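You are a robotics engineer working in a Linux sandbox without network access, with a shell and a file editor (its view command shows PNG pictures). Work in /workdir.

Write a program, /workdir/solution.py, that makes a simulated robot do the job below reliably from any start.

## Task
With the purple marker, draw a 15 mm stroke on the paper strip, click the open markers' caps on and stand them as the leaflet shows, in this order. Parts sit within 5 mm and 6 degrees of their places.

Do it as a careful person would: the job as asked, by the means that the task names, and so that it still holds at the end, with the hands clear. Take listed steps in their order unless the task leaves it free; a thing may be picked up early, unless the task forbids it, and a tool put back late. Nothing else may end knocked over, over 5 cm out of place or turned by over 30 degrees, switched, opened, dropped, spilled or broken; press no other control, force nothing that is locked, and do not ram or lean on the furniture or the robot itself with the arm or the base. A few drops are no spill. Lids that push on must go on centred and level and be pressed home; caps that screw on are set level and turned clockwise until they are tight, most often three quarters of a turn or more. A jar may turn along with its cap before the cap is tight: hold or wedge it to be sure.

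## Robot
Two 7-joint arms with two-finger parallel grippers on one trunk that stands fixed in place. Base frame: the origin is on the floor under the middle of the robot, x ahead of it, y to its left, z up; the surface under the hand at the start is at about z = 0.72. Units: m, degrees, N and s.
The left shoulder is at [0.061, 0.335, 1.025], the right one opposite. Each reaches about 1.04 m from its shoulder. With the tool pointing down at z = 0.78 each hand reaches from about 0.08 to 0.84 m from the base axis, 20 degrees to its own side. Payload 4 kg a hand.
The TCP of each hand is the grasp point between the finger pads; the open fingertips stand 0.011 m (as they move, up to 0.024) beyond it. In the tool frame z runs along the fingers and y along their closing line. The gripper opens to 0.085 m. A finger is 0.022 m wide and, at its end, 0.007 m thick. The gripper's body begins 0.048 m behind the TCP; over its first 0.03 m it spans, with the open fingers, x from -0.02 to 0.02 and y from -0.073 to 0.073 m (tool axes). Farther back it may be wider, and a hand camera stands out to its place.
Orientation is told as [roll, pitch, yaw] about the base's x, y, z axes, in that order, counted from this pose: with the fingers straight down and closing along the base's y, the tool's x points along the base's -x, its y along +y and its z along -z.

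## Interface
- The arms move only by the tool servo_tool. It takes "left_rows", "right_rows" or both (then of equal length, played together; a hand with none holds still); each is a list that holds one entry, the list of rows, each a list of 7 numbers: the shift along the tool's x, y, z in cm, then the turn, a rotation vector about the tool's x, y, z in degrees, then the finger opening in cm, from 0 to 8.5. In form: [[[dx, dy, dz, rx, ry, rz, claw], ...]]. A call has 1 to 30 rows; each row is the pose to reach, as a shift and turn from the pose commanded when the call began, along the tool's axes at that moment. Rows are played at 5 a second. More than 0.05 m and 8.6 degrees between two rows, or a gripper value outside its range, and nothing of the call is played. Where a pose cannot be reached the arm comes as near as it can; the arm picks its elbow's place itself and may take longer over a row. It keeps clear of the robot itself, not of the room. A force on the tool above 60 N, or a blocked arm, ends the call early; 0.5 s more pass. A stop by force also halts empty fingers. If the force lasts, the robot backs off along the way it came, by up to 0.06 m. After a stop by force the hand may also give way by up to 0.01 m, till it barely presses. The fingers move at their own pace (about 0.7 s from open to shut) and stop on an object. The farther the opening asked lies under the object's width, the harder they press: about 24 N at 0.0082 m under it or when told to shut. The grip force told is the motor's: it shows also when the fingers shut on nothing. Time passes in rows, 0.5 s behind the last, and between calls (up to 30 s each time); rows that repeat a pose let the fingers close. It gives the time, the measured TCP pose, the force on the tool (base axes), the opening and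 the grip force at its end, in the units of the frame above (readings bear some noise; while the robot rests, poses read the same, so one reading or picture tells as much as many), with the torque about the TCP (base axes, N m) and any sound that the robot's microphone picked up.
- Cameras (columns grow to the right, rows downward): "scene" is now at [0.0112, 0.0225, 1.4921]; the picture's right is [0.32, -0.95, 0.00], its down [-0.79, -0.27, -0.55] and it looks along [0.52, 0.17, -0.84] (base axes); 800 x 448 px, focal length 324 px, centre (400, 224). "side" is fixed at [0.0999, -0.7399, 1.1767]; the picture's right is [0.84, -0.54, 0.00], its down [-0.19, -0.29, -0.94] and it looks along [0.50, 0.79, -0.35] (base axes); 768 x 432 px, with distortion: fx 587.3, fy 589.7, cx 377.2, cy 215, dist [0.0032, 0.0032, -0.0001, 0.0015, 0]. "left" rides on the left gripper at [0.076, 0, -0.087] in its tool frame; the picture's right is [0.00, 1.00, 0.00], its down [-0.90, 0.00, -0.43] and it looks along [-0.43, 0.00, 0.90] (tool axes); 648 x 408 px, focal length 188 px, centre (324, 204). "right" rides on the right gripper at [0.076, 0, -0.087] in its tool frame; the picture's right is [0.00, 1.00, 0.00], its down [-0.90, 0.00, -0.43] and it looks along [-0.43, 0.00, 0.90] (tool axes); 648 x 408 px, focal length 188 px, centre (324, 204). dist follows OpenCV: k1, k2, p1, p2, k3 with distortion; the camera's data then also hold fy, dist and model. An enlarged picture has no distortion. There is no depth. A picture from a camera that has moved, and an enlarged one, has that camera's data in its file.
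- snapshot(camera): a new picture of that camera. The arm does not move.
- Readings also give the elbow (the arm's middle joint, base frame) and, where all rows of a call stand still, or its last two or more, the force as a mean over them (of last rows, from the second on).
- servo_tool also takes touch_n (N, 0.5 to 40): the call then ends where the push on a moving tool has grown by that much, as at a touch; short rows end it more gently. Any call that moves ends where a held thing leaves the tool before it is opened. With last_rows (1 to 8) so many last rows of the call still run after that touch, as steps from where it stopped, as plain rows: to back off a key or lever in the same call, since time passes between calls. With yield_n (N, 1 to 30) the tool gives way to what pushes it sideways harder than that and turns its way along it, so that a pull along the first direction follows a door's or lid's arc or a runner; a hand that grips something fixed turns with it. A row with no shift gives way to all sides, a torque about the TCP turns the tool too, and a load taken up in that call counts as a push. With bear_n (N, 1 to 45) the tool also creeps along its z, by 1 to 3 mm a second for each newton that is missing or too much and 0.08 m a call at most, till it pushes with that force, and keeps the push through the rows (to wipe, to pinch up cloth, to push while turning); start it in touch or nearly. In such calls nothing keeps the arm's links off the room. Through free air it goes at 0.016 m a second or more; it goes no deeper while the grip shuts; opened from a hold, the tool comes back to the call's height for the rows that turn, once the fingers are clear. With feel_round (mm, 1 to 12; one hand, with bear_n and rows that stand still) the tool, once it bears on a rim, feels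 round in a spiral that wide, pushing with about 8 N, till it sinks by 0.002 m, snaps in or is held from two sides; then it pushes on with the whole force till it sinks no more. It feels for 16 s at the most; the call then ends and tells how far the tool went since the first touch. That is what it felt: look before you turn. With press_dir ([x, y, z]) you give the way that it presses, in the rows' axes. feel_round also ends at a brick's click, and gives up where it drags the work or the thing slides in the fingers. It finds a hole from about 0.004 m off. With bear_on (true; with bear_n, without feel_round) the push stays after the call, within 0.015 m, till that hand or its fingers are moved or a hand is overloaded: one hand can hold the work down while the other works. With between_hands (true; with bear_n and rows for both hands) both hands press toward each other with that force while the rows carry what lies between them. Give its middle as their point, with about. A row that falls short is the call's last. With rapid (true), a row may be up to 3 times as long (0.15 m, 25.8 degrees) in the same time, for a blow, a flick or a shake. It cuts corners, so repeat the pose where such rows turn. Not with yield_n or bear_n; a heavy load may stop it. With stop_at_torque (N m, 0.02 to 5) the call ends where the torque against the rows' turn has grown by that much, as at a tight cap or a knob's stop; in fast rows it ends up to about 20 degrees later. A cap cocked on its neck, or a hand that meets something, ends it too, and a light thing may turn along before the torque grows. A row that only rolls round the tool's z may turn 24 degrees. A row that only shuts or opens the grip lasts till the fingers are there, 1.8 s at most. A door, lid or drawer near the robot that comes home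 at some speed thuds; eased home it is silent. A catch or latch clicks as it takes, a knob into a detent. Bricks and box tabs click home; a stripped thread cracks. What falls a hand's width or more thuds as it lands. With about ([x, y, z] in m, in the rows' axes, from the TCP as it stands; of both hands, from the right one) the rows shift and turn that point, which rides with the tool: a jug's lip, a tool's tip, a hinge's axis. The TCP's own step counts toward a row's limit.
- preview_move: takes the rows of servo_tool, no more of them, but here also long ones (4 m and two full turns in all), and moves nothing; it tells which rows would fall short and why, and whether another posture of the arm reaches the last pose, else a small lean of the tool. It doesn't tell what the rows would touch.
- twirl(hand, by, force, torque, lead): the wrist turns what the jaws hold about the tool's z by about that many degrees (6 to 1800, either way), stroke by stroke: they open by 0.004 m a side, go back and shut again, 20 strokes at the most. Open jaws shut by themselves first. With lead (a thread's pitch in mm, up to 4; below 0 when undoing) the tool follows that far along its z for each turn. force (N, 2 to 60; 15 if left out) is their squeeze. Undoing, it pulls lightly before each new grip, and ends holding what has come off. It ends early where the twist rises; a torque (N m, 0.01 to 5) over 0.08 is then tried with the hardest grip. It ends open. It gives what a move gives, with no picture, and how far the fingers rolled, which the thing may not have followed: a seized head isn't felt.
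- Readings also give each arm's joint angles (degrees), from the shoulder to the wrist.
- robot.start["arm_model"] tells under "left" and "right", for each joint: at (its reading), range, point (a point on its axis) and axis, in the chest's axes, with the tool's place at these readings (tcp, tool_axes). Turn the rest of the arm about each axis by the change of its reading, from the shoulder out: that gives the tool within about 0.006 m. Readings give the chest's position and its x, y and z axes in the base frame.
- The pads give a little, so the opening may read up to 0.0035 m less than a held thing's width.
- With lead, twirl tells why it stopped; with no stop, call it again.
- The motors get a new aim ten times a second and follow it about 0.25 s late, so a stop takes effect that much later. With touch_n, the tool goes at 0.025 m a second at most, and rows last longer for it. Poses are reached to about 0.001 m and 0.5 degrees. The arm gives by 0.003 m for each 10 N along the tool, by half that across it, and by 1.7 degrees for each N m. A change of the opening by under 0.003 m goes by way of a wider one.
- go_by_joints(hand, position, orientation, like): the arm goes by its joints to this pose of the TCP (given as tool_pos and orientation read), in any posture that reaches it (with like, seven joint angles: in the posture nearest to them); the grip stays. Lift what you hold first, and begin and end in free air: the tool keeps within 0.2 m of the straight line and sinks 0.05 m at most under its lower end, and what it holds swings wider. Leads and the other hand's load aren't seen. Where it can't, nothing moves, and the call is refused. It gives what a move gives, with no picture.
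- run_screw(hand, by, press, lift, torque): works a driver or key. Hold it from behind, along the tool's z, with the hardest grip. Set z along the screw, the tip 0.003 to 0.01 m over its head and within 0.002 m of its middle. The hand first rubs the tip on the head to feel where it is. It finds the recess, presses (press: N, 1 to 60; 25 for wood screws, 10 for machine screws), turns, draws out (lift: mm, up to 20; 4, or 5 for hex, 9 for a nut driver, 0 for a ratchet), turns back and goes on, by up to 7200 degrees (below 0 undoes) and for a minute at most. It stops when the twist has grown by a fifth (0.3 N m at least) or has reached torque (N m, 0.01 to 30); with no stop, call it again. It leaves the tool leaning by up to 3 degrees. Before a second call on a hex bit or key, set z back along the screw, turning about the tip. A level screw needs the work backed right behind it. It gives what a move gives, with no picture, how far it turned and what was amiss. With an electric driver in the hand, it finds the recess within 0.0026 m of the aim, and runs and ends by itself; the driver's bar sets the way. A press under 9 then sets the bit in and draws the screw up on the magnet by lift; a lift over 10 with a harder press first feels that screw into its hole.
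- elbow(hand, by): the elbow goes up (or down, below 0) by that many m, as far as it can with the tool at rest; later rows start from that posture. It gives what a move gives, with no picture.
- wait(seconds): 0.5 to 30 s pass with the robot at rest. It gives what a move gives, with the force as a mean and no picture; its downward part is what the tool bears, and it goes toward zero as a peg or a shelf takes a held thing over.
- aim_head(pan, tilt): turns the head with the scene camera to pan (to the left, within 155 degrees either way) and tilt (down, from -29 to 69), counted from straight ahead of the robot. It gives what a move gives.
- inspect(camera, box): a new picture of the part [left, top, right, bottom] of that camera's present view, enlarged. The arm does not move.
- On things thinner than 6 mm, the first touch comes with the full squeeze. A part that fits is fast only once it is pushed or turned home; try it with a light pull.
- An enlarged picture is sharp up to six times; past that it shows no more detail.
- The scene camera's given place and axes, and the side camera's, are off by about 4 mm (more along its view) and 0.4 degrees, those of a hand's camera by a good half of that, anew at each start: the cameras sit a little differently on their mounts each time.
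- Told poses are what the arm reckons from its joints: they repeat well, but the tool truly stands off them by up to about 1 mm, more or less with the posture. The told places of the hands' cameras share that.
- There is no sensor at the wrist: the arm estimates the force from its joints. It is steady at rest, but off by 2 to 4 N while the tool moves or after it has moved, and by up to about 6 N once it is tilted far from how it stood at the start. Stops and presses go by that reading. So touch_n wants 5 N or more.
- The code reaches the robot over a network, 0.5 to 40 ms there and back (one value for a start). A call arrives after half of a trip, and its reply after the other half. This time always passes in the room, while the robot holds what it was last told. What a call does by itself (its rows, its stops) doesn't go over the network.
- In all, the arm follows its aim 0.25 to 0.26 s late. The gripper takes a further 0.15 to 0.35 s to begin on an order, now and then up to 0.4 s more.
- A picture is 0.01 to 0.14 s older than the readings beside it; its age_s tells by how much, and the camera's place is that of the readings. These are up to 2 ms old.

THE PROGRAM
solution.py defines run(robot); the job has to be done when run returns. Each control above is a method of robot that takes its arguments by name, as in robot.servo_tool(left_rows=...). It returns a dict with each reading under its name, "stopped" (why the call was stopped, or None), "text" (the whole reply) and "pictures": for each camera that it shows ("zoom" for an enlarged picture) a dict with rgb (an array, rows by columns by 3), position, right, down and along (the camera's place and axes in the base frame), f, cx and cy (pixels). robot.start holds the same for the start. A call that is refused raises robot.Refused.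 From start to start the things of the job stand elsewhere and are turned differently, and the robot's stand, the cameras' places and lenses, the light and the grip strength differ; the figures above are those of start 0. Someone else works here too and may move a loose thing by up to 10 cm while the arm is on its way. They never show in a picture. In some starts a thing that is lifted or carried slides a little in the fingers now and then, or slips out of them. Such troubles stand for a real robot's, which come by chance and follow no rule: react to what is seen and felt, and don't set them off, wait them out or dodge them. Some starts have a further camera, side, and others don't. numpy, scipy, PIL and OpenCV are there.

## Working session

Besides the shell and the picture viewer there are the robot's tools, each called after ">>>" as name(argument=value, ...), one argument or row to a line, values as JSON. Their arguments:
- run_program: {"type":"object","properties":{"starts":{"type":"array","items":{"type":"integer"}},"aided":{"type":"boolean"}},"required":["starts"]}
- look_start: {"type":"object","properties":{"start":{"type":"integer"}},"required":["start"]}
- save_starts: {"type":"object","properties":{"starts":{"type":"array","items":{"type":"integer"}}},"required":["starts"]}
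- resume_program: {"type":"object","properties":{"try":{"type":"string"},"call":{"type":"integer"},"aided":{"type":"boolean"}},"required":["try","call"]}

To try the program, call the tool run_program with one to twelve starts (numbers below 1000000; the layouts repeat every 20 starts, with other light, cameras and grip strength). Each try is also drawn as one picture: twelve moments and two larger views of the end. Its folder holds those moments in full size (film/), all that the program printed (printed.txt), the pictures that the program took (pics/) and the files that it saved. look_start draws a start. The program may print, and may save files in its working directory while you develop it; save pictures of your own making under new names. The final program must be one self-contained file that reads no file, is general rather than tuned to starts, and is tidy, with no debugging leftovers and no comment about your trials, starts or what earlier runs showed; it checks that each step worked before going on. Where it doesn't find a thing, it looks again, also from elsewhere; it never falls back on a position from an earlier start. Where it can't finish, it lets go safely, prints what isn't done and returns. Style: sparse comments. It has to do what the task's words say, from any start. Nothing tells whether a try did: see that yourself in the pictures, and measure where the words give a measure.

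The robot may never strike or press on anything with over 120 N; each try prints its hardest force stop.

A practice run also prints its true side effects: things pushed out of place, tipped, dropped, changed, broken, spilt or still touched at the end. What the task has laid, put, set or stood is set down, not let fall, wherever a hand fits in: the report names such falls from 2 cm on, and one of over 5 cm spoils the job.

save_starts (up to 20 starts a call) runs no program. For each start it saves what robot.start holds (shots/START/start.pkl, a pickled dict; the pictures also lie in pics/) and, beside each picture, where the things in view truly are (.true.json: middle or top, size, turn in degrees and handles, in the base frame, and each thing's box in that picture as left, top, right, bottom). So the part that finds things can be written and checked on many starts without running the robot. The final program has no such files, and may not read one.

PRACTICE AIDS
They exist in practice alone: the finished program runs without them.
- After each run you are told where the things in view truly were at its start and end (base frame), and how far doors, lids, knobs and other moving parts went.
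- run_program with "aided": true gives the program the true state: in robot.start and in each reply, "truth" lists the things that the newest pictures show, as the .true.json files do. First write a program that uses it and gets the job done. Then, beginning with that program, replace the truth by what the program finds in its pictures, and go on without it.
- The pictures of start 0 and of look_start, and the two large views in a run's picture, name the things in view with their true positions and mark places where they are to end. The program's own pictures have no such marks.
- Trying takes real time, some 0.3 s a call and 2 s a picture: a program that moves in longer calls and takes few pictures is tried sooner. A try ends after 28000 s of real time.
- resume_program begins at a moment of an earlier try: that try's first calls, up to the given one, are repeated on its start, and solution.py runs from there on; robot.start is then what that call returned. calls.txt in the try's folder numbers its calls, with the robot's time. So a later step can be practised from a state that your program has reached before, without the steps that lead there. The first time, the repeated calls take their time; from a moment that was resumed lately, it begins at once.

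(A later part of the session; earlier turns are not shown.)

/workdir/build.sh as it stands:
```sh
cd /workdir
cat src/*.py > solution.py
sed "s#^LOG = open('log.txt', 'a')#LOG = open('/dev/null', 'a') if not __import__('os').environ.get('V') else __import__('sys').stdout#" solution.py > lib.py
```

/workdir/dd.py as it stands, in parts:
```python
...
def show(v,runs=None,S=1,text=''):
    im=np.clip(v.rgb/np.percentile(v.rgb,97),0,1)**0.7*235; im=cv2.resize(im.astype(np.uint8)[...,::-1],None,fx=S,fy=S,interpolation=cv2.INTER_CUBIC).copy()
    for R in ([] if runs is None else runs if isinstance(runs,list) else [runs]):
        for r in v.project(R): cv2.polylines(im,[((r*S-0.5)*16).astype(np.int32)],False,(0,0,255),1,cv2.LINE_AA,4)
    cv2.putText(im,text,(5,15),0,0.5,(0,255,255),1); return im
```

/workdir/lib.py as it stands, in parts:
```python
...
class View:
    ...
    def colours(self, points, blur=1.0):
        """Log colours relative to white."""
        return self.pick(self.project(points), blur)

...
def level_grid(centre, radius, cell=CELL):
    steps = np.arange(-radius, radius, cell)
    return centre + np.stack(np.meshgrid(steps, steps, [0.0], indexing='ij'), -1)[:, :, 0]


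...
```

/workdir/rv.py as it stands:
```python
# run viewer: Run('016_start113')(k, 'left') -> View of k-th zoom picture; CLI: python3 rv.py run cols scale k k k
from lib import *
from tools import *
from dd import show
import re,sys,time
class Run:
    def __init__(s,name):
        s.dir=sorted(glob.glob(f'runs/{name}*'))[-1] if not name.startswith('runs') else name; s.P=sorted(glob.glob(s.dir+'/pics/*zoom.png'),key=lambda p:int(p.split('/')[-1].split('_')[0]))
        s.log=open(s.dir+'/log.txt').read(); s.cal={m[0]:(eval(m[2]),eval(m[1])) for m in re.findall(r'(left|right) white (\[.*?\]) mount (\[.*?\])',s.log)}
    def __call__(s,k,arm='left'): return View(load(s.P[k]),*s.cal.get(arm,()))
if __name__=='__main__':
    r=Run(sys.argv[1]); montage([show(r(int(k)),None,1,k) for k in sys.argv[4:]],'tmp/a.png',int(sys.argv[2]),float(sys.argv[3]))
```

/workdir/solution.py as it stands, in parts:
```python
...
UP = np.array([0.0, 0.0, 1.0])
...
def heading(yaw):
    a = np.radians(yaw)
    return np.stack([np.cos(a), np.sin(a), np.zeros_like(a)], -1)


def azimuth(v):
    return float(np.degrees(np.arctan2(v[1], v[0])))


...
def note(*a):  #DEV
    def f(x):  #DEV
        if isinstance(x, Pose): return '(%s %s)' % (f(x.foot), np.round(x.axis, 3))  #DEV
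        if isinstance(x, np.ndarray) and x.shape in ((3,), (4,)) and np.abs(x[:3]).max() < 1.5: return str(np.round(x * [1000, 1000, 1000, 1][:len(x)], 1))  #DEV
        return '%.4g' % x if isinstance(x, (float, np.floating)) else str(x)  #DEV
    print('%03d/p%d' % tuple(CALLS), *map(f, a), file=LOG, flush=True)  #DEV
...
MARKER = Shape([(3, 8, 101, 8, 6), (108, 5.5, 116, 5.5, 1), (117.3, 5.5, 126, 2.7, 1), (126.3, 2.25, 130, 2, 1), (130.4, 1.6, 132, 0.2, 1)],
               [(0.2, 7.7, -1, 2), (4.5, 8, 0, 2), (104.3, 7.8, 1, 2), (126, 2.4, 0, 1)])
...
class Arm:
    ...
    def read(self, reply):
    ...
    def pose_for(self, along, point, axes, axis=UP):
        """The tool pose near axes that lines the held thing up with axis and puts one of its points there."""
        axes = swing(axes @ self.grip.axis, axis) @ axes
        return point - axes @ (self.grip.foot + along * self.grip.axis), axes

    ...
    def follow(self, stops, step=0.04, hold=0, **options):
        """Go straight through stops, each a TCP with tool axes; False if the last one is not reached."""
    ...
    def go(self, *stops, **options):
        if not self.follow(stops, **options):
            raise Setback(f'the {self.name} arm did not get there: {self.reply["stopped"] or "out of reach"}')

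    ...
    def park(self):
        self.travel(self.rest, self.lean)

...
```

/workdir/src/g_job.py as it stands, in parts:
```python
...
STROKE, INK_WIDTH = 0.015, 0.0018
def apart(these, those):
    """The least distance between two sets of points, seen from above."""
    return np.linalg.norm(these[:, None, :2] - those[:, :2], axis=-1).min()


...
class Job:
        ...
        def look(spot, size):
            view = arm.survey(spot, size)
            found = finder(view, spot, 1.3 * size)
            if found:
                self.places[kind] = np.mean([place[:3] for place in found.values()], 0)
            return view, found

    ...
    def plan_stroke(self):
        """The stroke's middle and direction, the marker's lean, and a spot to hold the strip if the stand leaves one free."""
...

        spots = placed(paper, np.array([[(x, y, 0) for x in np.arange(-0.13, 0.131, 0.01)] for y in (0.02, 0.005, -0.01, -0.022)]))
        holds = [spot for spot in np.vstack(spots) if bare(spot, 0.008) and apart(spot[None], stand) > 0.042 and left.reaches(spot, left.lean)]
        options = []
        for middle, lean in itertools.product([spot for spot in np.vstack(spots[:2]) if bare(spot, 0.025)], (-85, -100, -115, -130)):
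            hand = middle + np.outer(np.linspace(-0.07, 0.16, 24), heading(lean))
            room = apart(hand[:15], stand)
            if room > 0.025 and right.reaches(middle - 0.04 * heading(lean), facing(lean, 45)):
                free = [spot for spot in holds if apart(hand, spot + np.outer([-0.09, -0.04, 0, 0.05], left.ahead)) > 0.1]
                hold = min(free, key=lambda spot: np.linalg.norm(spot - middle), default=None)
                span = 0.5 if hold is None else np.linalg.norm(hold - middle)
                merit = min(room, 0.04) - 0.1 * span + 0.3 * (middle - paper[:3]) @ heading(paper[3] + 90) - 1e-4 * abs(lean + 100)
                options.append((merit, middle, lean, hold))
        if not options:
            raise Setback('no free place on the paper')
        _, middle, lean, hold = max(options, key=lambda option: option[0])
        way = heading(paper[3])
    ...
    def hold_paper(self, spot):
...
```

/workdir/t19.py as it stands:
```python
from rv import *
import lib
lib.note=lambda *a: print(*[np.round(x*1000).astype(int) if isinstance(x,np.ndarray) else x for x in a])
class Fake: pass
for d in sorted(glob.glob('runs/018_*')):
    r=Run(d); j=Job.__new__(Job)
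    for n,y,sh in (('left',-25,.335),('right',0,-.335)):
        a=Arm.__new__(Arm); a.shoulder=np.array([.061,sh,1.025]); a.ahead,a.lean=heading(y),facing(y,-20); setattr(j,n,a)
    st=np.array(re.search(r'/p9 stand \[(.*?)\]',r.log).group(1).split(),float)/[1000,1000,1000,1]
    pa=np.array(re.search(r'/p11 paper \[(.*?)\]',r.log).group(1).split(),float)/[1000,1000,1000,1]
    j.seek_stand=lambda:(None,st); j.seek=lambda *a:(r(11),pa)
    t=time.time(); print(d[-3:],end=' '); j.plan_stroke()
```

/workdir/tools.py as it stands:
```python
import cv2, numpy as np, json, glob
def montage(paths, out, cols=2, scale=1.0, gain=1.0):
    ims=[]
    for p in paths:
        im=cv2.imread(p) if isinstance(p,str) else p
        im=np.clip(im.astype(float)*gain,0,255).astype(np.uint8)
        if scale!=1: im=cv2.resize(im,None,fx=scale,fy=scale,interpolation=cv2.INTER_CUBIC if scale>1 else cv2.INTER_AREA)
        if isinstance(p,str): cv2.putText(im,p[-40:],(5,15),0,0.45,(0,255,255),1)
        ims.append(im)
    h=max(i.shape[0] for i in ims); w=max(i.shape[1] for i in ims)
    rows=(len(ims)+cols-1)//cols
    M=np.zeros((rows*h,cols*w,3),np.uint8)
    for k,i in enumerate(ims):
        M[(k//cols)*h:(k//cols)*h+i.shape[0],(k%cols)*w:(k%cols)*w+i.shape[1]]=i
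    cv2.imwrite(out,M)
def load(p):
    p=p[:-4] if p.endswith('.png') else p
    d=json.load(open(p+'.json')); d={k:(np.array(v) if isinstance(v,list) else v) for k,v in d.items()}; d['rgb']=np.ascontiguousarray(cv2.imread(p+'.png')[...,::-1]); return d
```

>>> run_program(
  starts=[205,204,203,206,209,201],
)

```text
start 205: the program ran to its end; ended at 90 s after 44 calls; force stops 0; side effects: set purple is still touched; picture: runs/019_start205/film.png
truly, at the start (base frame, m): purple marker middle [0.508, -0.132, 0.738], turned -92.0 degrees; paper strip middle [0.675, 0.023, 0.724], its own corners [[0.526, 0.069, 0.72], [0.527, -0.024, 0.738], [0.824, -0.022, 0.733], [0.823, 0.073, 0.72]], 100% lying open; bamboo stand middle [0.561, 0.176, 0.743], turned 109.0 degrees; yellow marker middle [0.505, -0.225, 0.738], turned -92.0 degrees; orange marker middle [0.511, -0.07, 0.738], turned -92.0 degrees; pink marker middle [0.502, -0.287, 0.738], turned -92.0 degrees; lime marker middle [0.506, -0.194, 0.738], turned -92.0 degrees; teal marker middle [0.51, -0.101, 0.738], turned -92.0 degrees; brown marker middle [0.503, -0.255, 0.738], turned -92.0 degrees; grey marker middle [0.507, -0.163, 0.738], turned -92.0 degrees; yellow marker cap middle [0.529, 0.411, 0.745], turned -92.0 degrees; orange marker cap middle [0.571, 0.367, 0.745], turned -92.0 degrees; pink marker cap middle [0.532, 0.495, 0.745], turned -92.0 degrees; purple marker cap middle [0.574, 0.451, 0.745], turned -92.0 degrees; lime marker cap middle [0.527, 0.369, 0.745], turned -92.0 degrees; teal marker cap middle [0.576, 0.493, 0.745], turned -92.0 degrees
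truly, at the end (base frame, m): purple marker middle [0.454, -0.24, 1.008], turned -58.0 degrees; paper strip middle [0.675, 0.019, 0.724], its own corners [[0.527, 0.068, 0.722], [0.526, -0.024, 0.738], [0.823, -0.029, 0.733], [0.824, 0.066, 0.72]], 100% lying open; bamboo stand middle [0.561, 0.176, 0.743], turned 109.0 degrees; yellow marker middle [0.505, -0.225, 0.738], turned -92.0 degrees; orange marker middle [0.511, -0.07, 0.738], turned -92.0 degrees; pink marker middle [0.502, -0.287, 0.738], turned -92.0 degrees; lime marker middle [0.506, -0.194, 0.738], turned -92.0 degrees; teal marker middle [0.509, -0.101, 0.738], turned -92.0 degrees; brown marker middle [0.503, -0.255, 0.738], turned -92.0 degrees; grey marker middle [0.507, -0.163, 0.738], turned -92.0 degrees; yellow marker cap middle [0.529, 0.411, 0.745], turned -92.0 degrees; orange marker cap middle [0.571, 0.367, 0.745], turned -92.0 degrees; pink marker cap middle [0.532, 0.495, 0.745], turned -92.0 degrees; purple marker cap middle [0.574, 0.451, 0.745], turned -92.0 degrees; lime marker cap middle [0.527, 0.369, 0.745], turned -92.0 degrees; teal marker cap middle [0.576, 0.493, 0.745], turned -92.0 degrees

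start 204: the program ran to its end; ended at 93 s after 44 calls; force stops 0; side effects: set purple is still touched; picture: runs/019_start204/film.png
truly, at the start (base frame, m): purple marker middle [0.512, -0.195, 0.738], turned -93.0 degrees; paper strip middle [0.675, -0.027, 0.724], its own corners [[0.526, 0.019, 0.72], [0.527, -0.074, 0.738], [0.824, -0.072, 0.733], [0.823, 0.023, 0.72]], 100% lying open; bamboo stand middle [0.635, 0.141, 0.745], turned 50.0 degrees; yellow marker middle [0.508, -0.288, 0.738], turned -93.0 degrees; orange marker middle [0.515, -0.133, 0.738], turned -93.0 degrees; pink marker middle [0.505, -0.35, 0.738], turned -93.0 degrees; lime marker middle [0.51, -0.257, 0.738], turned -93.0 degrees; teal marker middle [0.514, -0.164, 0.738], turned -93.0 degrees; brown marker middle [0.507, -0.318, 0.738], turned -93.0 degrees; grey marker middle [0.511, -0.226, 0.738], turned -93.0 degrees; yellow marker cap middle [0.535, 0.348, 0.745], turned -93.0 degrees; orange marker cap middle [0.578, 0.304, 0.745], turned -93.0 degrees; pink marker cap middle [0.539, 0.431, 0.745], turned -93.0 degrees; purple marker cap middle [0.581, 0.387, 0.745], turned -93.0 degrees; lime marker cap middle [0.534, 0.306, 0.745], turned -93.0 degrees; teal marker cap middle [0.583, 0.429, 0.745], turned -93.0 degrees
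truly, at the end (base frame, m): purple marker middle [0.452, -0.239, 1.006], turned -63.0 degrees; paper strip middle [0.675, -0.028, 0.724], its own corners [[0.526, 0.018, 0.72], [0.527, -0.075, 0.738], [0.824, -0.074, 0.733], [0.823, 0.021, 0.72]], 100% lying open; bamboo stand middle [0.635, 0.141, 0.745], turned 50.0 degrees; yellow marker middle [0.508, -0.289, 0.738], turned -93.0 degrees; orange marker middle [0.515, -0.134, 0.738], turned -93.0 degrees; pink marker middle [0.505, -0.351, 0.738], turned -93.0 degrees; lime marker middle [0.509, -0.258, 0.738], turned -93.0 degrees; teal marker middle [0.514, -0.165, 0.738], turned -93.0 degrees; brown marker middle [0.506, -0.318, 0.738], turned -93.0 degrees; grey marker middle [0.511, -0.227, 0.738], turned -93.0 degrees; yellow marker cap middle [0.535, 0.348, 0.745], turned -93.0 degrees; orange marker cap middle [0.578, 0.304, 0.745], turned -93.0 degrees; pink marker cap middle [0.539, 0.431, 0.745], turned -93.0 degrees; purple marker cap middle [0.581, 0.387, 0.745], turned -93.0 degrees; lime marker cap middle [0.534, 0.306, 0.745], turned -93.0 degrees; teal marker cap middle [0.583, 0.429, 0.745], turned -93.0 degrees

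start 203: the program ran to its end; ended at 70 s after 37 calls; force stops 0; side effects: set purple is still touched; test strip is still touched; picture: runs/019_start203/film.png
truly, at the start (base frame, m): purple marker middle [0.539, -0.126, 0.738], turned -89.0 degrees; paper strip middle [0.676, 0.023, 0.726], its own corners [[0.526, 0.066, 0.723], [0.529, -0.026, 0.744], [0.826, -0.02, 0.734], [0.822, 0.075, 0.72]], 100% lying open; bamboo stand middle [0.656, 0.123, 0.745], turned -52.0 degrees; yellow marker middle [0.54, -0.219, 0.738], turned -89.0 degrees; orange marker middle [0.539, -0.064, 0.738], turned -89.0 degrees; pink marker middle [0.541, -0.281, 0.738], turned -89.0 degrees; lime marker middle [0.54, -0.188, 0.738], turned -89.0 degrees; teal marker middle [0.539, -0.095, 0.738], turned -89.0 degrees; brown marker middle [0.541, -0.248, 0.738], turned -89.0 degrees; grey marker middle [0.54, -0.157, 0.738], turned -89.0 degrees; yellow marker cap middle [0.532, 0.417, 0.745], turned -89.0 degrees; orange marker cap middle [0.577, 0.376, 0.745], turned -89.0 degrees; pink marker cap middle [0.531, 0.501, 0.745], turned -89.0 degrees; purple marker cap middle [0.576, 0.46, 0.745], turned -89.0 degrees; lime marker cap middle [0.533, 0.375, 0.745], turned -89.0 degrees; teal marker cap middle [0.575, 0.502, 0.745], turned -89.0 degrees
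truly, at the end (base frame, m): purple marker middle [0.544, 0.05, 1.002], turned 147.0 degrees; paper strip middle [0.677, 0.022, 0.727], its own corners [[0.527, 0.067, 0.728], [0.531, -0.026, 0.748], [0.826, -0.023, 0.726], [0.824, 0.073, 0.728]], 100% lying open; bamboo stand middle [0.656, 0.123, 0.745], turned -52.0 degrees; yellow marker middle [0.54, -0.219, 0.738], turned -89.0 degrees; orange marker middle [0.539, -0.064, 0.738], turned -89.0 degrees; pink marker middle [0.541, -0.281, 0.738], turned -89.0 degrees; lime marker middle [0.54, -0.188, 0.738], turned -89.0 degrees; teal marker middle [0.539, -0.095, 0.738], turned -89.0 degrees; brown marker middle [0.541, -0.249, 0.738], turned -89.0 degrees; grey marker middle [0.54, -0.157, 0.738], turned -89.0 degrees; yellow marker cap middle [0.532, 0.417, 0.745], turned -89.0 degrees; orange marker cap middle [0.577, 0.376, 0.745], turned -89.0 degrees; pink marker cap middle [0.531, 0.501, 0.745], turned -89.0 degrees; purple marker cap middle [0.576, 0.46, 0.745], turned -89.0 degrees; lime marker cap middle [0.533, 0.375, 0.745], turned -89.0 degrees; teal marker cap middle [0.575, 0.502, 0.745], turned -89.0 degrees
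purple: the right arm did not get there: out of reach; looking again
the left arm did not get there: out of reach

start 206: the program ran to its end; ended at 85 s after 42 calls; force stops 0; side effects: set purple is still touched; picture: runs/019_start206/film.png
truly, at the start (base frame, m): purple marker middle [0.529, -0.279, 0.738], turned -90.0 degrees; paper strip middle [0.675, -0.078, 0.728], its own corners [[0.526, -0.034, 0.724], [0.536, -0.114, 0.769], [0.824, -0.12, 0.742], [0.821, -0.026, 0.724]], 96% lying open; bamboo stand middle [0.628, -0.004, 0.743], turned 104.0 degrees; yellow marker middle [0.528, -0.372, 0.738], turned -90.0 degrees; orange marker middle [0.529, -0.217, 0.738], turned -90.0 degrees; pink marker middle [0.528, -0.434, 0.738], turned -90.0 degrees; lime marker middle [0.529, -0.341, 0.738], turned -90.0 degrees; teal marker middle [0.529, -0.248, 0.738], turned -90.0 degrees; brown marker middle [0.528, -0.402, 0.738], turned -90.0 degrees; grey marker middle [0.529, -0.31, 0.738], turned -90.0 degrees; yellow marker cap middle [0.529, 0.264, 0.745], turned -90.0 degrees; orange marker cap middle [0.573, 0.222, 0.745], turned -90.0 degrees; pink marker cap middle [0.53, 0.348, 0.745], turned -90.0 degrees; purple marker cap middle [0.573, 0.306, 0.745], turned -90.0 degrees; lime marker cap middle [0.529, 0.222, 0.745], turned -90.0 degrees; teal marker cap middle [0.574, 0.348, 0.745], turned -90.0 degrees
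truly, at the end (base frame, m): purple marker middle [0.453, -0.238, 1.009], turned -63.0 degrees; paper strip middle [0.675, -0.079, 0.727], its own corners [[0.527, -0.034, 0.737], [0.542, -0.118, 0.775], [0.823, -0.123, 0.734], [0.821, -0.028, 0.721]], 97% lying open; bamboo stand middle [0.628, -0.003, 0.744], turned 104.0 degrees; yellow marker middle [0.528, -0.373, 0.738], turned -90.0 degrees; orange marker middle [0.529, -0.217, 0.738], turned -90.0 degrees; pink marker middle [0.528, -0.435, 0.738], turned -90.0 degrees; lime marker middle [0.528, -0.342, 0.738], turned -90.0 degrees; teal marker middle [0.529, -0.249, 0.738], turned -90.0 degrees; brown marker middle [0.528, -0.402, 0.738], turned -90.0 degrees; grey marker middle [0.529, -0.31, 0.738], turned -90.0 degrees; yellow marker cap middle [0.529, 0.264, 0.745], turned -90.0 degrees; orange marker cap middle [0.573, 0.222, 0.745], turned -90.0 degrees; pink marker cap middle [0.53, 0.348, 0.745], turned -90.0 degrees; purple marker cap middle [0.573, 0.306, 0.745], turned -90.0 degrees; lime marker cap middle [0.529, 0.222, 0.745], turned -90.0 degrees; teal marker cap middle [0.574, 0.348, 0.745], turned -90.0 degrees

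start 209: the program ran to its end; ended at 94 s after 44 calls; force stops 0; side effects: set purple is still touched; picture: runs/019_start209/film.png
truly, at the start (base frame, m): purple marker middle [0.593, -0.213, 0.738], turned -91.0 degrees; paper strip middle [0.715, -0.023, 0.724], its own corners [[0.569, 0.031, 0.722], [0.565, -0.063, 0.735], [0.861, -0.067, 0.75], [0.866, 0.02, 0.72]], 100% lying open; bamboo stand middle [0.691, 0.163, 0.745], turned -9.0 degrees; yellow marker middle [0.591, -0.306, 0.738], turned -91.0 degrees; orange marker middle [0.594, -0.151, 0.738], turned -91.0 degrees; pink marker middle [0.59, -0.368, 0.738], turned -91.0 degrees; lime marker middle [0.592, -0.275, 0.738], turned -91.0 degrees; teal marker middle [0.594, -0.182, 0.738], turned -91.0 degrees; brown marker middle [0.591, -0.335, 0.738], turned -91.0 degrees; grey marker middle [0.593, -0.244, 0.738], turned -91.0 degrees; yellow marker cap middle [0.601, 0.331, 0.745], turned -91.0 degrees; orange marker cap middle [0.645, 0.288, 0.745], turned -91.0 degrees; pink marker cap middle [0.603, 0.415, 0.745], turned -91.0 degrees; purple marker cap middle [0.646, 0.372, 0.745], turned -91.0 degrees; lime marker cap middle [0.601, 0.289, 0.745], turned -91.0 degrees; teal marker cap middle [0.647, 0.414, 0.745], turned -91.0 degrees
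truly, at the end (base frame, m): purple marker middle [0.453, -0.24, 1.007], turned -61.0 degrees; paper strip middle [0.715, -0.022, 0.724], its own corners [[0.568, 0.031, 0.722], [0.565, -0.063, 0.735], [0.86, -0.067, 0.75], [0.865, 0.02, 0.72]], 100% lying open; bamboo stand middle [0.691, 0.163, 0.745], turned -9.0 degrees; yellow marker middle [0.591, -0.306, 0.738], turned -91.0 degrees; orange marker middle [0.594, -0.151, 0.738], turned -91.0 degrees; pink marker middle [0.59, -0.368, 0.738], turned -91.0 degrees; lime marker middle [0.592, -0.275, 0.738], turned -91.0 degrees; teal marker middle [0.594, -0.182, 0.738], turned -91.0 degrees; brown marker middle [0.591, -0.335, 0.738], turned -91.0 degrees; grey marker middle [0.593, -0.244, 0.738], turned -91.0 degrees; yellow marker cap middle [0.601, 0.331, 0.745], turned -91.0 degrees; orange marker cap middle [0.645, 0.288, 0.745], turned -91.0 degrees; pink marker cap middle [0.603, 0.415, 0.745], turned -91.0 degrees; purple marker cap middle [0.646, 0.372, 0.745], turned -91.0 degrees; lime marker cap middle [0.601, 0.289, 0.745], turned -91.0 degrees; teal marker cap middle [0.647, 0.414, 0.745], turned -91.0 degrees

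start 201: the program ran to its end; ended at 96 s after 44 calls; force stops 0; side effects: set purple is still touched; picture: runs/019_start201/film.png
truly, at the start (base frame, m): purple marker middle [0.566, -0.268, 0.738], turned -94.0 degrees; paper strip middle [0.725, -0.128, 0.724], its own corners [[0.576, -0.082, 0.722], [0.578, -0.175, 0.739], [0.869, -0.168, 0.747], [0.872, -0.077, 0.727]], 100% lying open; bamboo stand middle [0.624, 0.001, 0.743], turned 99.0 degrees; yellow marker middle [0.558, -0.361, 0.738], turned -94.0 degrees; orange marker middle [0.57, -0.206, 0.738], turned -94.0 degrees; pink marker middle [0.554, -0.423, 0.738], turned -95.0 degrees; lime marker middle [0.561, -0.33, 0.738], turned -95.0 degrees; teal marker middle [0.568, -0.237, 0.738], turned -95.0 degrees; brown marker middle [0.556, -0.39, 0.738], turned -94.0 degrees; grey marker middle [0.563, -0.299, 0.738], turned -94.0 degrees; yellow marker cap middle [0.606, 0.274, 0.745], turned -94.0 degrees; orange marker cap middle [0.647, 0.228, 0.745], turned -94.0 degrees; pink marker cap middle [0.613, 0.357, 0.745], turned -94.0 degrees; purple marker cap middle [0.653, 0.312, 0.745], turned -94.0 degrees; lime marker cap middle [0.603, 0.232, 0.745], turned -94.0 degrees; teal marker cap middle [0.657, 0.354, 0.745], turned -94.0 degrees
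truly, at the end (base frame, m): purple marker middle [0.454, -0.239, 1.007], turned -63.0 degrees; paper strip middle [0.725, -0.128, 0.725], its own corners [[0.576, -0.083, 0.721], [0.578, -0.176, 0.739], [0.869, -0.167, 0.748], [0.872, -0.077, 0.727]], 99% lying open; bamboo stand middle [0.624, 0.001, 0.743], turned 99.0 degrees; yellow marker middle [0.558, -0.362, 0.738], turned -95.0 degrees; orange marker middle [0.57, -0.208, 0.738], turned -95.0 degrees; pink marker middle [0.553, -0.424, 0.738], turned -95.0 degrees; lime marker middle [0.56, -0.331, 0.738], turned -95.0 degrees; teal marker middle [0.568, -0.239, 0.738], turned -95.0 degrees; brown marker middle [0.556, -0.393, 0.738], turned -95.0 degrees; grey marker middle [0.563, -0.3, 0.738], turned -95.0 degrees; yellow marker cap middle [0.606, 0.274, 0.745], turned -94.0 degrees; orange marker cap middle [0.647, 0.228, 0.745], turned -94.0 degrees; pink marker cap middle [0.613, 0.357, 0.745], turned -94.0 degrees; purple marker cap middle [0.653, 0.312, 0.745], turned -94.0 degrees; lime marker cap middle [0.603, 0.232, 0.745], turned -94.0 degrees; teal marker cap middle [0.657, 0.354, 0.745], turned -94.0 degrees
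```

```bash
cd /workdir && for s in 205 204 203 206 209 201; do echo == $s; sed -n '/ stroke /,$p' runs/019_start$s/log.txt | sed 's/stopped in row \([0-9]*\).*/stop row \1/' | cut -c1-170; done; python3 - <<'E'
from rv import *
ims=[]
for n in ('205','204','206','209','201'):
    r=Run('019_start'+n); ims.append(show(r(len(r.P)-1,'right'),None,1,n)[60:350,130:520])
ims.append(cv2.resize(cv2.imread(sorted(glob.glob('runs/019_start203/film/*'))[-1]),(520,290))[:,60:450])
montage(ims,'tmp/a.png',3,1)
E
```

```text
== 205
031/p11 stroke [704.  38. 721.] -100 hold [544.  23. 721.] 93 79
034/p11 hold [ 2.5 -0.6  3.3] [-1.1, 1.6, 7.4] t: 63.0
left_tool_pos: [0.5391, 0.0259, 0.7469]
left_orientation: [0.0, 20.5, 154.8]
left_contact_force: [-1.1, 1.6, 7.4]
left_mean force: [-0.97, 1.37, 6.03]
left_still pressing with: 7
left_ft_torque: [-0.07, 0.21, 0.04]
left_finger_gap: 0.0
left_gripper_force: 31.9
left_joint angles: [32.0, 47.1,
039/p12   >> servo_tool t 76.4 stop row 17
039/p12 right not arrived [ 0.4 -1.  12.6] 
039/p12 touch [ 0.4 -1.   0.6] [-1.2, -0.4, 1.2] [-0.9, 1.9, 6.2]
040/p12 end [-0.6 -0.2  0.9] [-2.3, 0.2, 3.6] [-0.8, 1.4, 6.4]
042/p13 tint [-0.006, 0.008, 0.076, 0.121] [[72.0, 16.0]]
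042/p13 drawn 0.001 0.01645
== 204
031/p11 stroke [708. -10. 721.] -100 hold [548. -10. 721.] 110 72
034/p11 hold [1.8 0.3 3.4] [-0.6, -0.4, 7.3] t: 64.3
left_tool_pos: [0.5424, -0.0062, 0.747]
left_orientation: [-0.4, 20.1, 154.9]
left_contact_force: [-0.6, -0.4, 7.3]
left_mean force: [-0.53, -0.03, 5.68]
left_still pressing with: 7
left_ft_torque: [0.29, 0.16, 0.05]
left_finger_gap: 0.0
left_gripper_force: 31.5
left_joint angles: [34.2, 48.
039/p12   >> servo_tool t 78.3 stop row 18
039/p12 right not arrived [ 1.   0.9 12.5] 
039/p12 touch [1.  0.9 0.5] [0.3, -1.3, 0.8] [0.6, 0.2, 7.4]
040/p12 end [-0.8  0.   0.8] [1.4, -0.8, 2.0] [2.4, 0.4, 7.3]
042/p13 tint [-0.005, 0.005, 0.066, 0.145] [[78.0, 17.0]]
042/p13 drawn 0.001 0.01792
== 203
031/p11 stroke [554.  40. 721.] -85 hold [744.  10. 721.] 26 39
034/p11 hold [ 1.6 -1.2  3.3] [-2.8, -2.2, 7.0] t: 64.8
left_tool_pos: [0.7382, 0.0123, 0.7469]
left_orientation: [0.0, 20.5, 155.0]
left_contact_force: [-2.8, -2.2, 7.0]
left_mean force: [-2.61, -1.99, 5.42]
left_still pressing with: 7
left_ft_torque: [0.43, -0.11, 0.14]
left_finger_gap: 0.0
left_gripper_force: 14.9
left_joint angles: [18.2, 65.
035/p11 right not arrived [-14.1 -33.7 146. ] [24.4, 35.7, 8.6, 74.5, -47.5, 69.7, -75.3]
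035/p11 SETBACK purple the right arm did not get there: out of reach
037/p11 left not arrived [ 298.5 -367.8 -273.1] [18.2, 65.4, -16.3, 58.7, 23.0, 37.9, -13.4]
== 206
031/p11 stroke [752. -58. 721.] -100 hold None 29 0
037/p12   >> servo_tool t 74.2 stop row 18
037/p12 right not arrived [ 0.9  0.5 11.5] 
037/p12 touch [ 0.9  0.5 -0.5] [1.7, 4.7, -0.8] [-1.0, 2.1, 2.4]
038/p12 end [-0.6  0.   0.7] [1.2, 3.5, 1.5] [-1.2, 2.3, 2.7]
040/p13 tint [-0.003, 0.003, 0.06, 0.12] [[66.0, 9.0]]
040/p13 drawn 0.001 0.01495
== 209
031/p11 stroke [756.  -2. 721.] -115 hold [586.  -2. 721.] 140 59
034/p11 hold [ 1.4 -0.8  3.6] [-2.5, 2.4, 7.7] t: 65.4
left_tool_pos: [0.58, 0.0007, 0.7472]
left_orientation: [-0.1, 20.5, 154.8]
left_contact_force: [-2.5, 2.4, 7.7]
left_mean force: [-2.15, 2.28, 5.17]
left_still pressing with: 7
left_ft_torque: [-0.11, -0.06, -0.4]
left_finger_gap: 0.0
left_gripper_force: 22.2
left_joint angles: [29.4, 51.0,
039/p12   >> servo_tool t 79.6 stop row 20
039/p12 right not arrived [ 0.3  0.9 11.3] 
039/p12 touch [ 0.3  0.9 -0.7] [0.4, 2.2, 1.9] [-2.1, 0.8, 7.2]
040/p12 end [-0.1 -0.5  1.2] [0.0, 2.8, 3.6] [-1.9, 0.8, 7.3]
042/p13 tint [-0.003, 0.004, 0.063, 0.13] [[67.0, 16.0]]
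042/p13 drawn 0.001 0.01509
== 201
031/p11 stroke [ 750.9 -108.5  721. ] -100 hold [ 592.7 -146.8  721. ] 65 10
034/p11 hold [ 1.3 -1.1  3.2] [-1.6, 2.9, 6.9] t: 66.3
left_tool_pos: [0.5866, -0.1444, 0.7468]
left_orientation: [0.1, 20.2, 155.3]
left_contact_force: [-1.6, 2.9, 6.9]
left_mean force: [-0.31, 2.48, 5.54]
left_still pressing with: 7
left_ft_torque: [0.03, -0.08, 0.01]
left_finger_gap: 0.0
left_gripper_force: 17.8
left_joint angles: [38.8, 60.9
039/p12   >> servo_tool t 80.4 stop row 19
039/p12 right not arrived [ 0.5  0.9 12.3] 
039/p12 touch [0.5 0.9 0.3] [-0.6, 2.5, -1.2] [-1.7, 1.3, 7.5]
040/p12 end [-0.1 -0.5  0.5] [-0.1, 3.0, 0.6] [-1.7, 0.3, 7.2]
042/p13 tint [-0.005, 0.006, 0.068, 0.216] [[69.0, 11.0]]
042/p13 drawn 0.001 0.0157
```

View /workdir/tmp/a.png

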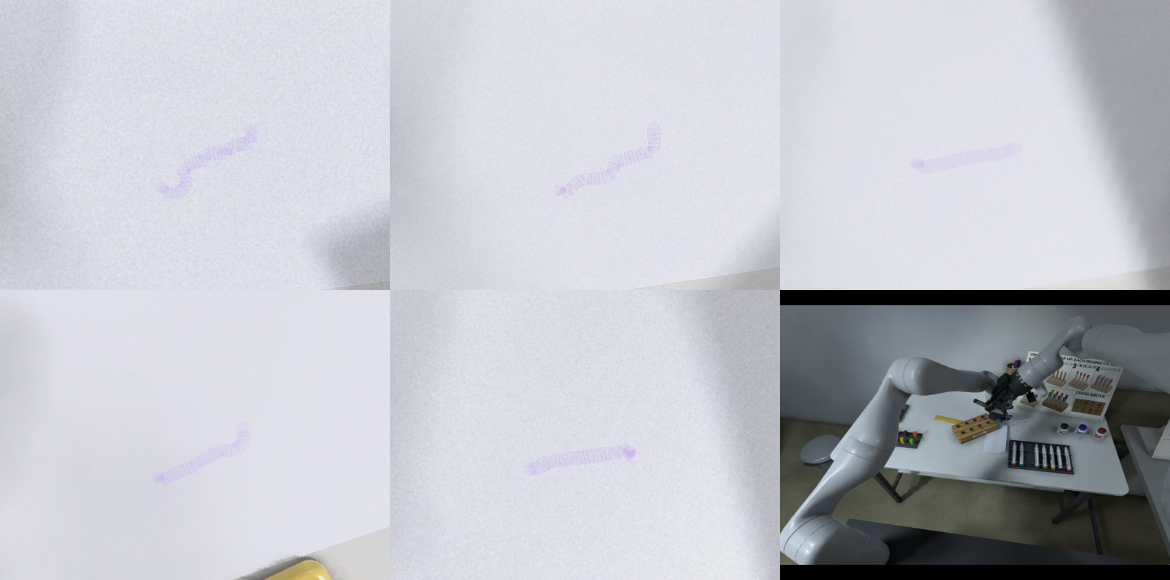

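```bash
cd /workdir && python3 - <<'E'
p='src/g_job.py'; s=open(p).read()
s=s.replace("free = [spot for spot in holds if apart(hand","free = [spot for spot in holds if spot[0] < middle[0] and apart(hand")
open(p,'w').write(s)
E
sh build.sh; python3 t19.py; cat >> solution.py <<'E'

def draw(self):
    arm = self.right
    middle0, way0, axes, hold = self.plan_stroke()
    self.hold_paper(hold)
    def nib_at(point): return arm.pose_for(MARKER.length, point, axes, axes[:, 0])
    side=np.cross(UP,way0)
    arm.travel(*nib_at(middle0 + 0.09 * UP))
    V=[(0,10,0.001,0.002,0),(0,0,0.001,0.006,0),(0,-10,0.001,0.006,0),(0,-20,0.001,0.006,0),
       (1,10,0.0003,0.006,0),(1,0,0.0003,0.006,0),(1,-10,0.0003,0.006,0),(1,-20,0.0003,0.002,0),
       (2,4,0.001,0.006,-90),(2,-20,0.001,0.006,-90),(2.5,4,0.001,0.006,90),(2.5,-20,0.0003,0.006,-90)]
    for a,c,press,step,turn in V:
        middle=middle0+(a*0.026-0.005)*way0+c/1000*side; way=heading(azimuth(way0)+turn)
        start, travel = middle - STROKE / 2 * way, STROKE + 0.001
        arm.go(nib_at(start + 0.035 * UP), step=0.01)
        arm.go(nib_at(start + 0.008 * UP), step=0.01)
        arm.follow([nib_at(start - 0.012 * UP)], step=0.001, touch_n=5)
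        down = arm.tcp - press * UP
        note('touch', a,c,press,step,turn,arm.tcp - nib_at(start)[0])
        arm.go((down, arm.axes), (down + travel * way, arm.axes),(down + travel * way, arm.axes),(down + travel * way+0.011*UP, arm.axes), step=step)
        arm.go(nib_at(start + 0.035 * UP), step=0.01)
    arm.go(nib_at(middle0 + 0.025*way0+0.06 * UP), step=0.01)
    arm.look(middle0+0.028*way0, 0.04)
    arm.park(); self.left.park()
Job.draw=draw
E
```

```text
200 stroke [668  88 721] -100 hold [508  58 721] 77 80
201 stroke [ 751 -108  721] -100 hold [ 593 -147  721] 65 10
202 stroke [741  92 721] -115 hold [571 101 721] 32 92
203 stroke [774  40 721] -130 hold [574  40 721] 26 39
204 stroke [704 -10 721] -100 hold [544 -10 721] 109 74
205 stroke [708  38 721] -100 hold [548  23 721] 92 79
206 stroke [752 -58 721] -100 hold None 29 0
207 stroke [706  40 721] -100 hold [546  40 721] 159 83
208 stroke [678 -58 721] -100 hold [518 -73 721] 119 73
209 stroke [778  -2 721] -115 hold [608  -2 721] 138 58
```

>>> run_program(
  starts=[204,205],
)

```text
start 204: the program ran to its end; ended at 193 s after 99 calls; force stops 0; side effects: set purple is still touched; picture: runs/020_start204/film.png
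truly, at the start (base frame, m): purple marker middle [0.512, -0.195, 0.738], turned -93.0 degrees; paper strip middle [0.675, -0.027, 0.724], its own corners [[0.526, 0.019, 0.72], [0.527, -0.074, 0.738], [0.824, -0.072, 0.733], [0.823, 0.023, 0.72]], 100% lying open; bamboo stand middle [0.635, 0.141, 0.745], turned 50.0 degrees; yellow marker middle [0.508, -0.288, 0.738], turned -93.0 degrees; orange marker middle [0.515, -0.133, 0.738], turned -93.0 degrees; pink marker middle [0.505, -0.35, 0.738], turned -93.0 degrees; lime marker middle [0.51, -0.257, 0.738], turned -93.0 degrees; teal marker middle [0.514, -0.164, 0.738], turned -93.0 degrees; brown marker middle [0.507, -0.318, 0.738], turned -93.0 degrees; grey marker middle [0.511, -0.226, 0.738], turned -93.0 degrees; yellow marker cap middle [0.535, 0.348, 0.745], turned -93.0 degrees; orange marker cap middle [0.578, 0.304, 0.745], turned -93.0 degrees; pink marker cap middle [0.539, 0.431, 0.745], turned -93.0 degrees; purple marker cap middle [0.581, 0.387, 0.745], turned -93.0 degrees; lime marker cap middle [0.534, 0.306, 0.745], turned -93.0 degrees; teal marker cap middle [0.583, 0.429, 0.745], turned -93.0 degrees
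truly, at the end (base frame, m): purple marker middle [0.453, -0.24, 1.008], turned -59.0 degrees; paper strip middle [0.671, -0.039, 0.724], its own corners [[0.527, 0.019, 0.721], [0.52, -0.074, 0.737], [0.816, -0.096, 0.734], [0.823, -0.001, 0.72]], 100% lying open; bamboo stand middle [0.635, 0.141, 0.745], turned 50.0 degrees; yellow marker middle [0.508, -0.288, 0.738], turned -93.0 degrees; orange marker middle [0.515, -0.133, 0.738], turned -93.0 degrees; pink marker middle [0.505, -0.35, 0.738], turned -93.0 degrees; lime marker middle [0.509, -0.257, 0.738], turned -93.0 degrees; teal marker middle [0.514, -0.164, 0.738], turned -93.0 degrees; brown marker middle [0.507, -0.318, 0.738], turned -93.0 degrees; grey marker middle [0.511, -0.226, 0.738], turned -93.0 degrees; yellow marker cap middle [0.535, 0.348, 0.745], turned -93.0 degrees; orange marker cap middle [0.578, 0.304, 0.745], turned -93.0 degrees; pink marker cap middle [0.539, 0.431, 0.745], turned -93.0 degrees; purple marker cap middle [0.581, 0.387, 0.745], turned -93.0 degrees; lime marker cap middle [0.534, 0.306, 0.745], turned -93.0 degrees; teal marker cap middle [0.583, 0.429, 0.745], turned -93.0 degrees

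start 205: the program ran to its end; ended at 184 s after 99 calls; force stops 0; side effects: set purple is still touched; picture: runs/020_start205/film.png
truly, at the start (base frame, m): purple marker middle [0.508, -0.132, 0.738], turned -92.0 degrees; paper strip middle [0.675, 0.023, 0.724], its own corners [[0.526, 0.069, 0.72], [0.527, -0.024, 0.738], [0.824, -0.022, 0.733], [0.823, 0.073, 0.72]], 100% lying open; bamboo stand middle [0.561, 0.176, 0.743], turned 109.0 degrees; yellow marker middle [0.505, -0.225, 0.738], turned -92.0 degrees; orange marker middle [0.511, -0.07, 0.738], turned -92.0 degrees; pink marker middle [0.502, -0.287, 0.738], turned -92.0 degrees; lime marker middle [0.506, -0.194, 0.738], turned -92.0 degrees; teal marker middle [0.51, -0.101, 0.738], turned -92.0 degrees; brown marker middle [0.503, -0.255, 0.738], turned -92.0 degrees; grey marker middle [0.507, -0.163, 0.738], turned -92.0 degrees; yellow marker cap middle [0.529, 0.411, 0.745], turned -92.0 degrees; orange marker cap middle [0.571, 0.367, 0.745], turned -92.0 degrees; pink marker cap middle [0.532, 0.495, 0.745], turned -92.0 degrees; purple marker cap middle [0.574, 0.451, 0.745], turned -92.0 degrees; lime marker cap middle [0.527, 0.369, 0.745], turned -92.0 degrees; teal marker cap middle [0.576, 0.493, 0.745], turned -92.0 degrees
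truly, at the end (base frame, m): purple marker middle [0.453, -0.239, 1.008], turned -63.0 degrees; paper strip middle [0.674, 0.012, 0.724], its own corners [[0.529, 0.069, 0.724], [0.523, -0.024, 0.737], [0.819, -0.044, 0.734], [0.825, 0.05, 0.72]], 100% lying open; bamboo stand middle [0.561, 0.176, 0.743], turned 109.0 degrees; yellow marker middle [0.504, -0.226, 0.738], turned -92.0 degrees; orange marker middle [0.511, -0.071, 0.738], turned -92.0 degrees; pink marker middle [0.502, -0.288, 0.738], turned -92.0 degrees; lime marker middle [0.506, -0.195, 0.738], turned -92.0 degrees; teal marker middle [0.509, -0.102, 0.738], turned -92.0 degrees; brown marker middle [0.503, -0.255, 0.738], turned -92.0 degrees; grey marker middle [0.507, -0.164, 0.738], turned -92.0 degrees; yellow marker cap middle [0.529, 0.411, 0.745], turned -92.0 degrees; orange marker cap middle [0.571, 0.367, 0.745], turned -92.0 degrees; pink marker cap middle [0.532, 0.495, 0.745], turned -92.0 degrees; purple marker cap middle [0.574, 0.451, 0.745], turned -92.0 degrees; lime marker cap middle [0.527, 0.369, 0.745], turned -92.0 degrees; teal marker cap middle [0.576, 0.493, 0.745], turned -92.0 degrees
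```

```bash
cd /workdir && grep " touch " runs/020_start204/log.txt | cut -c1-80; python3 - <<'E'
from rv import *
ims=[]
for n in ('204','205'):
    r=Run('020_start'+n); v=r(len(r.P)-1,'right')
    mid=np.array(re.search(r'stroke \[(.*?)\]',r.log).group(1).split(),float)/1000
    g=level_grid(mid+[0.025,-0.005,0],0.05,0.0002)
    t=v.colours(g,1)@np.float32([.5,-1,.5]); t-=np.median(t)
    im=np.uint8(np.clip(t*1800,0,255)).T[::-1]
    ims.append(cv2.cvtColor(np.ascontiguousarray(im),cv2.COLOR_GRAY2BGR))
montage(ims,'tmp/a.png',2,1)
E
sh build.sh
```

```text
038/p11 touch 0 10 0.001 0.002 0 [-0.3  1.5  0.5]
043/p11 touch 0 0 0.001 0.006 0 [-0.1 -0.5  0.9]
048/p11 touch 0 -10 0.001 0.006 0 [0.3 0.8 0.1]
053/p11 touch 0 -20 0.001 0.006 0 [-0.  -0.5  0.3]
058/p11 touch 1 10 0.0003 0.006 0 [-0.  -0.3 -0.1]
063/p11 touch 1 0 0.0003 0.006 0 [-0.2 -0.3 -0.1]
068/p11 touch 1 -10 0.0003 0.006 0 [0.5 0.1 0.1]
073/p11 touch 1 -20 0.0003 0.002 0 [-0.2  0.  -0.1]
078/p11 touch 2 4 0.001 0.006 -90 [ 0.5  0.2 -0.9]
083/p11 touch 2 -20 0.001 0.006 -90 [ 0.3 -0.2 -0.9]
088/p11 touch 2.5 4 0.001 0.006 90 [-0.1  0.1 -2.4]
093/p11 touch 2.5 -20 0.0003 0.006 -90 [ 0.3 -0.3 -2.8]
```

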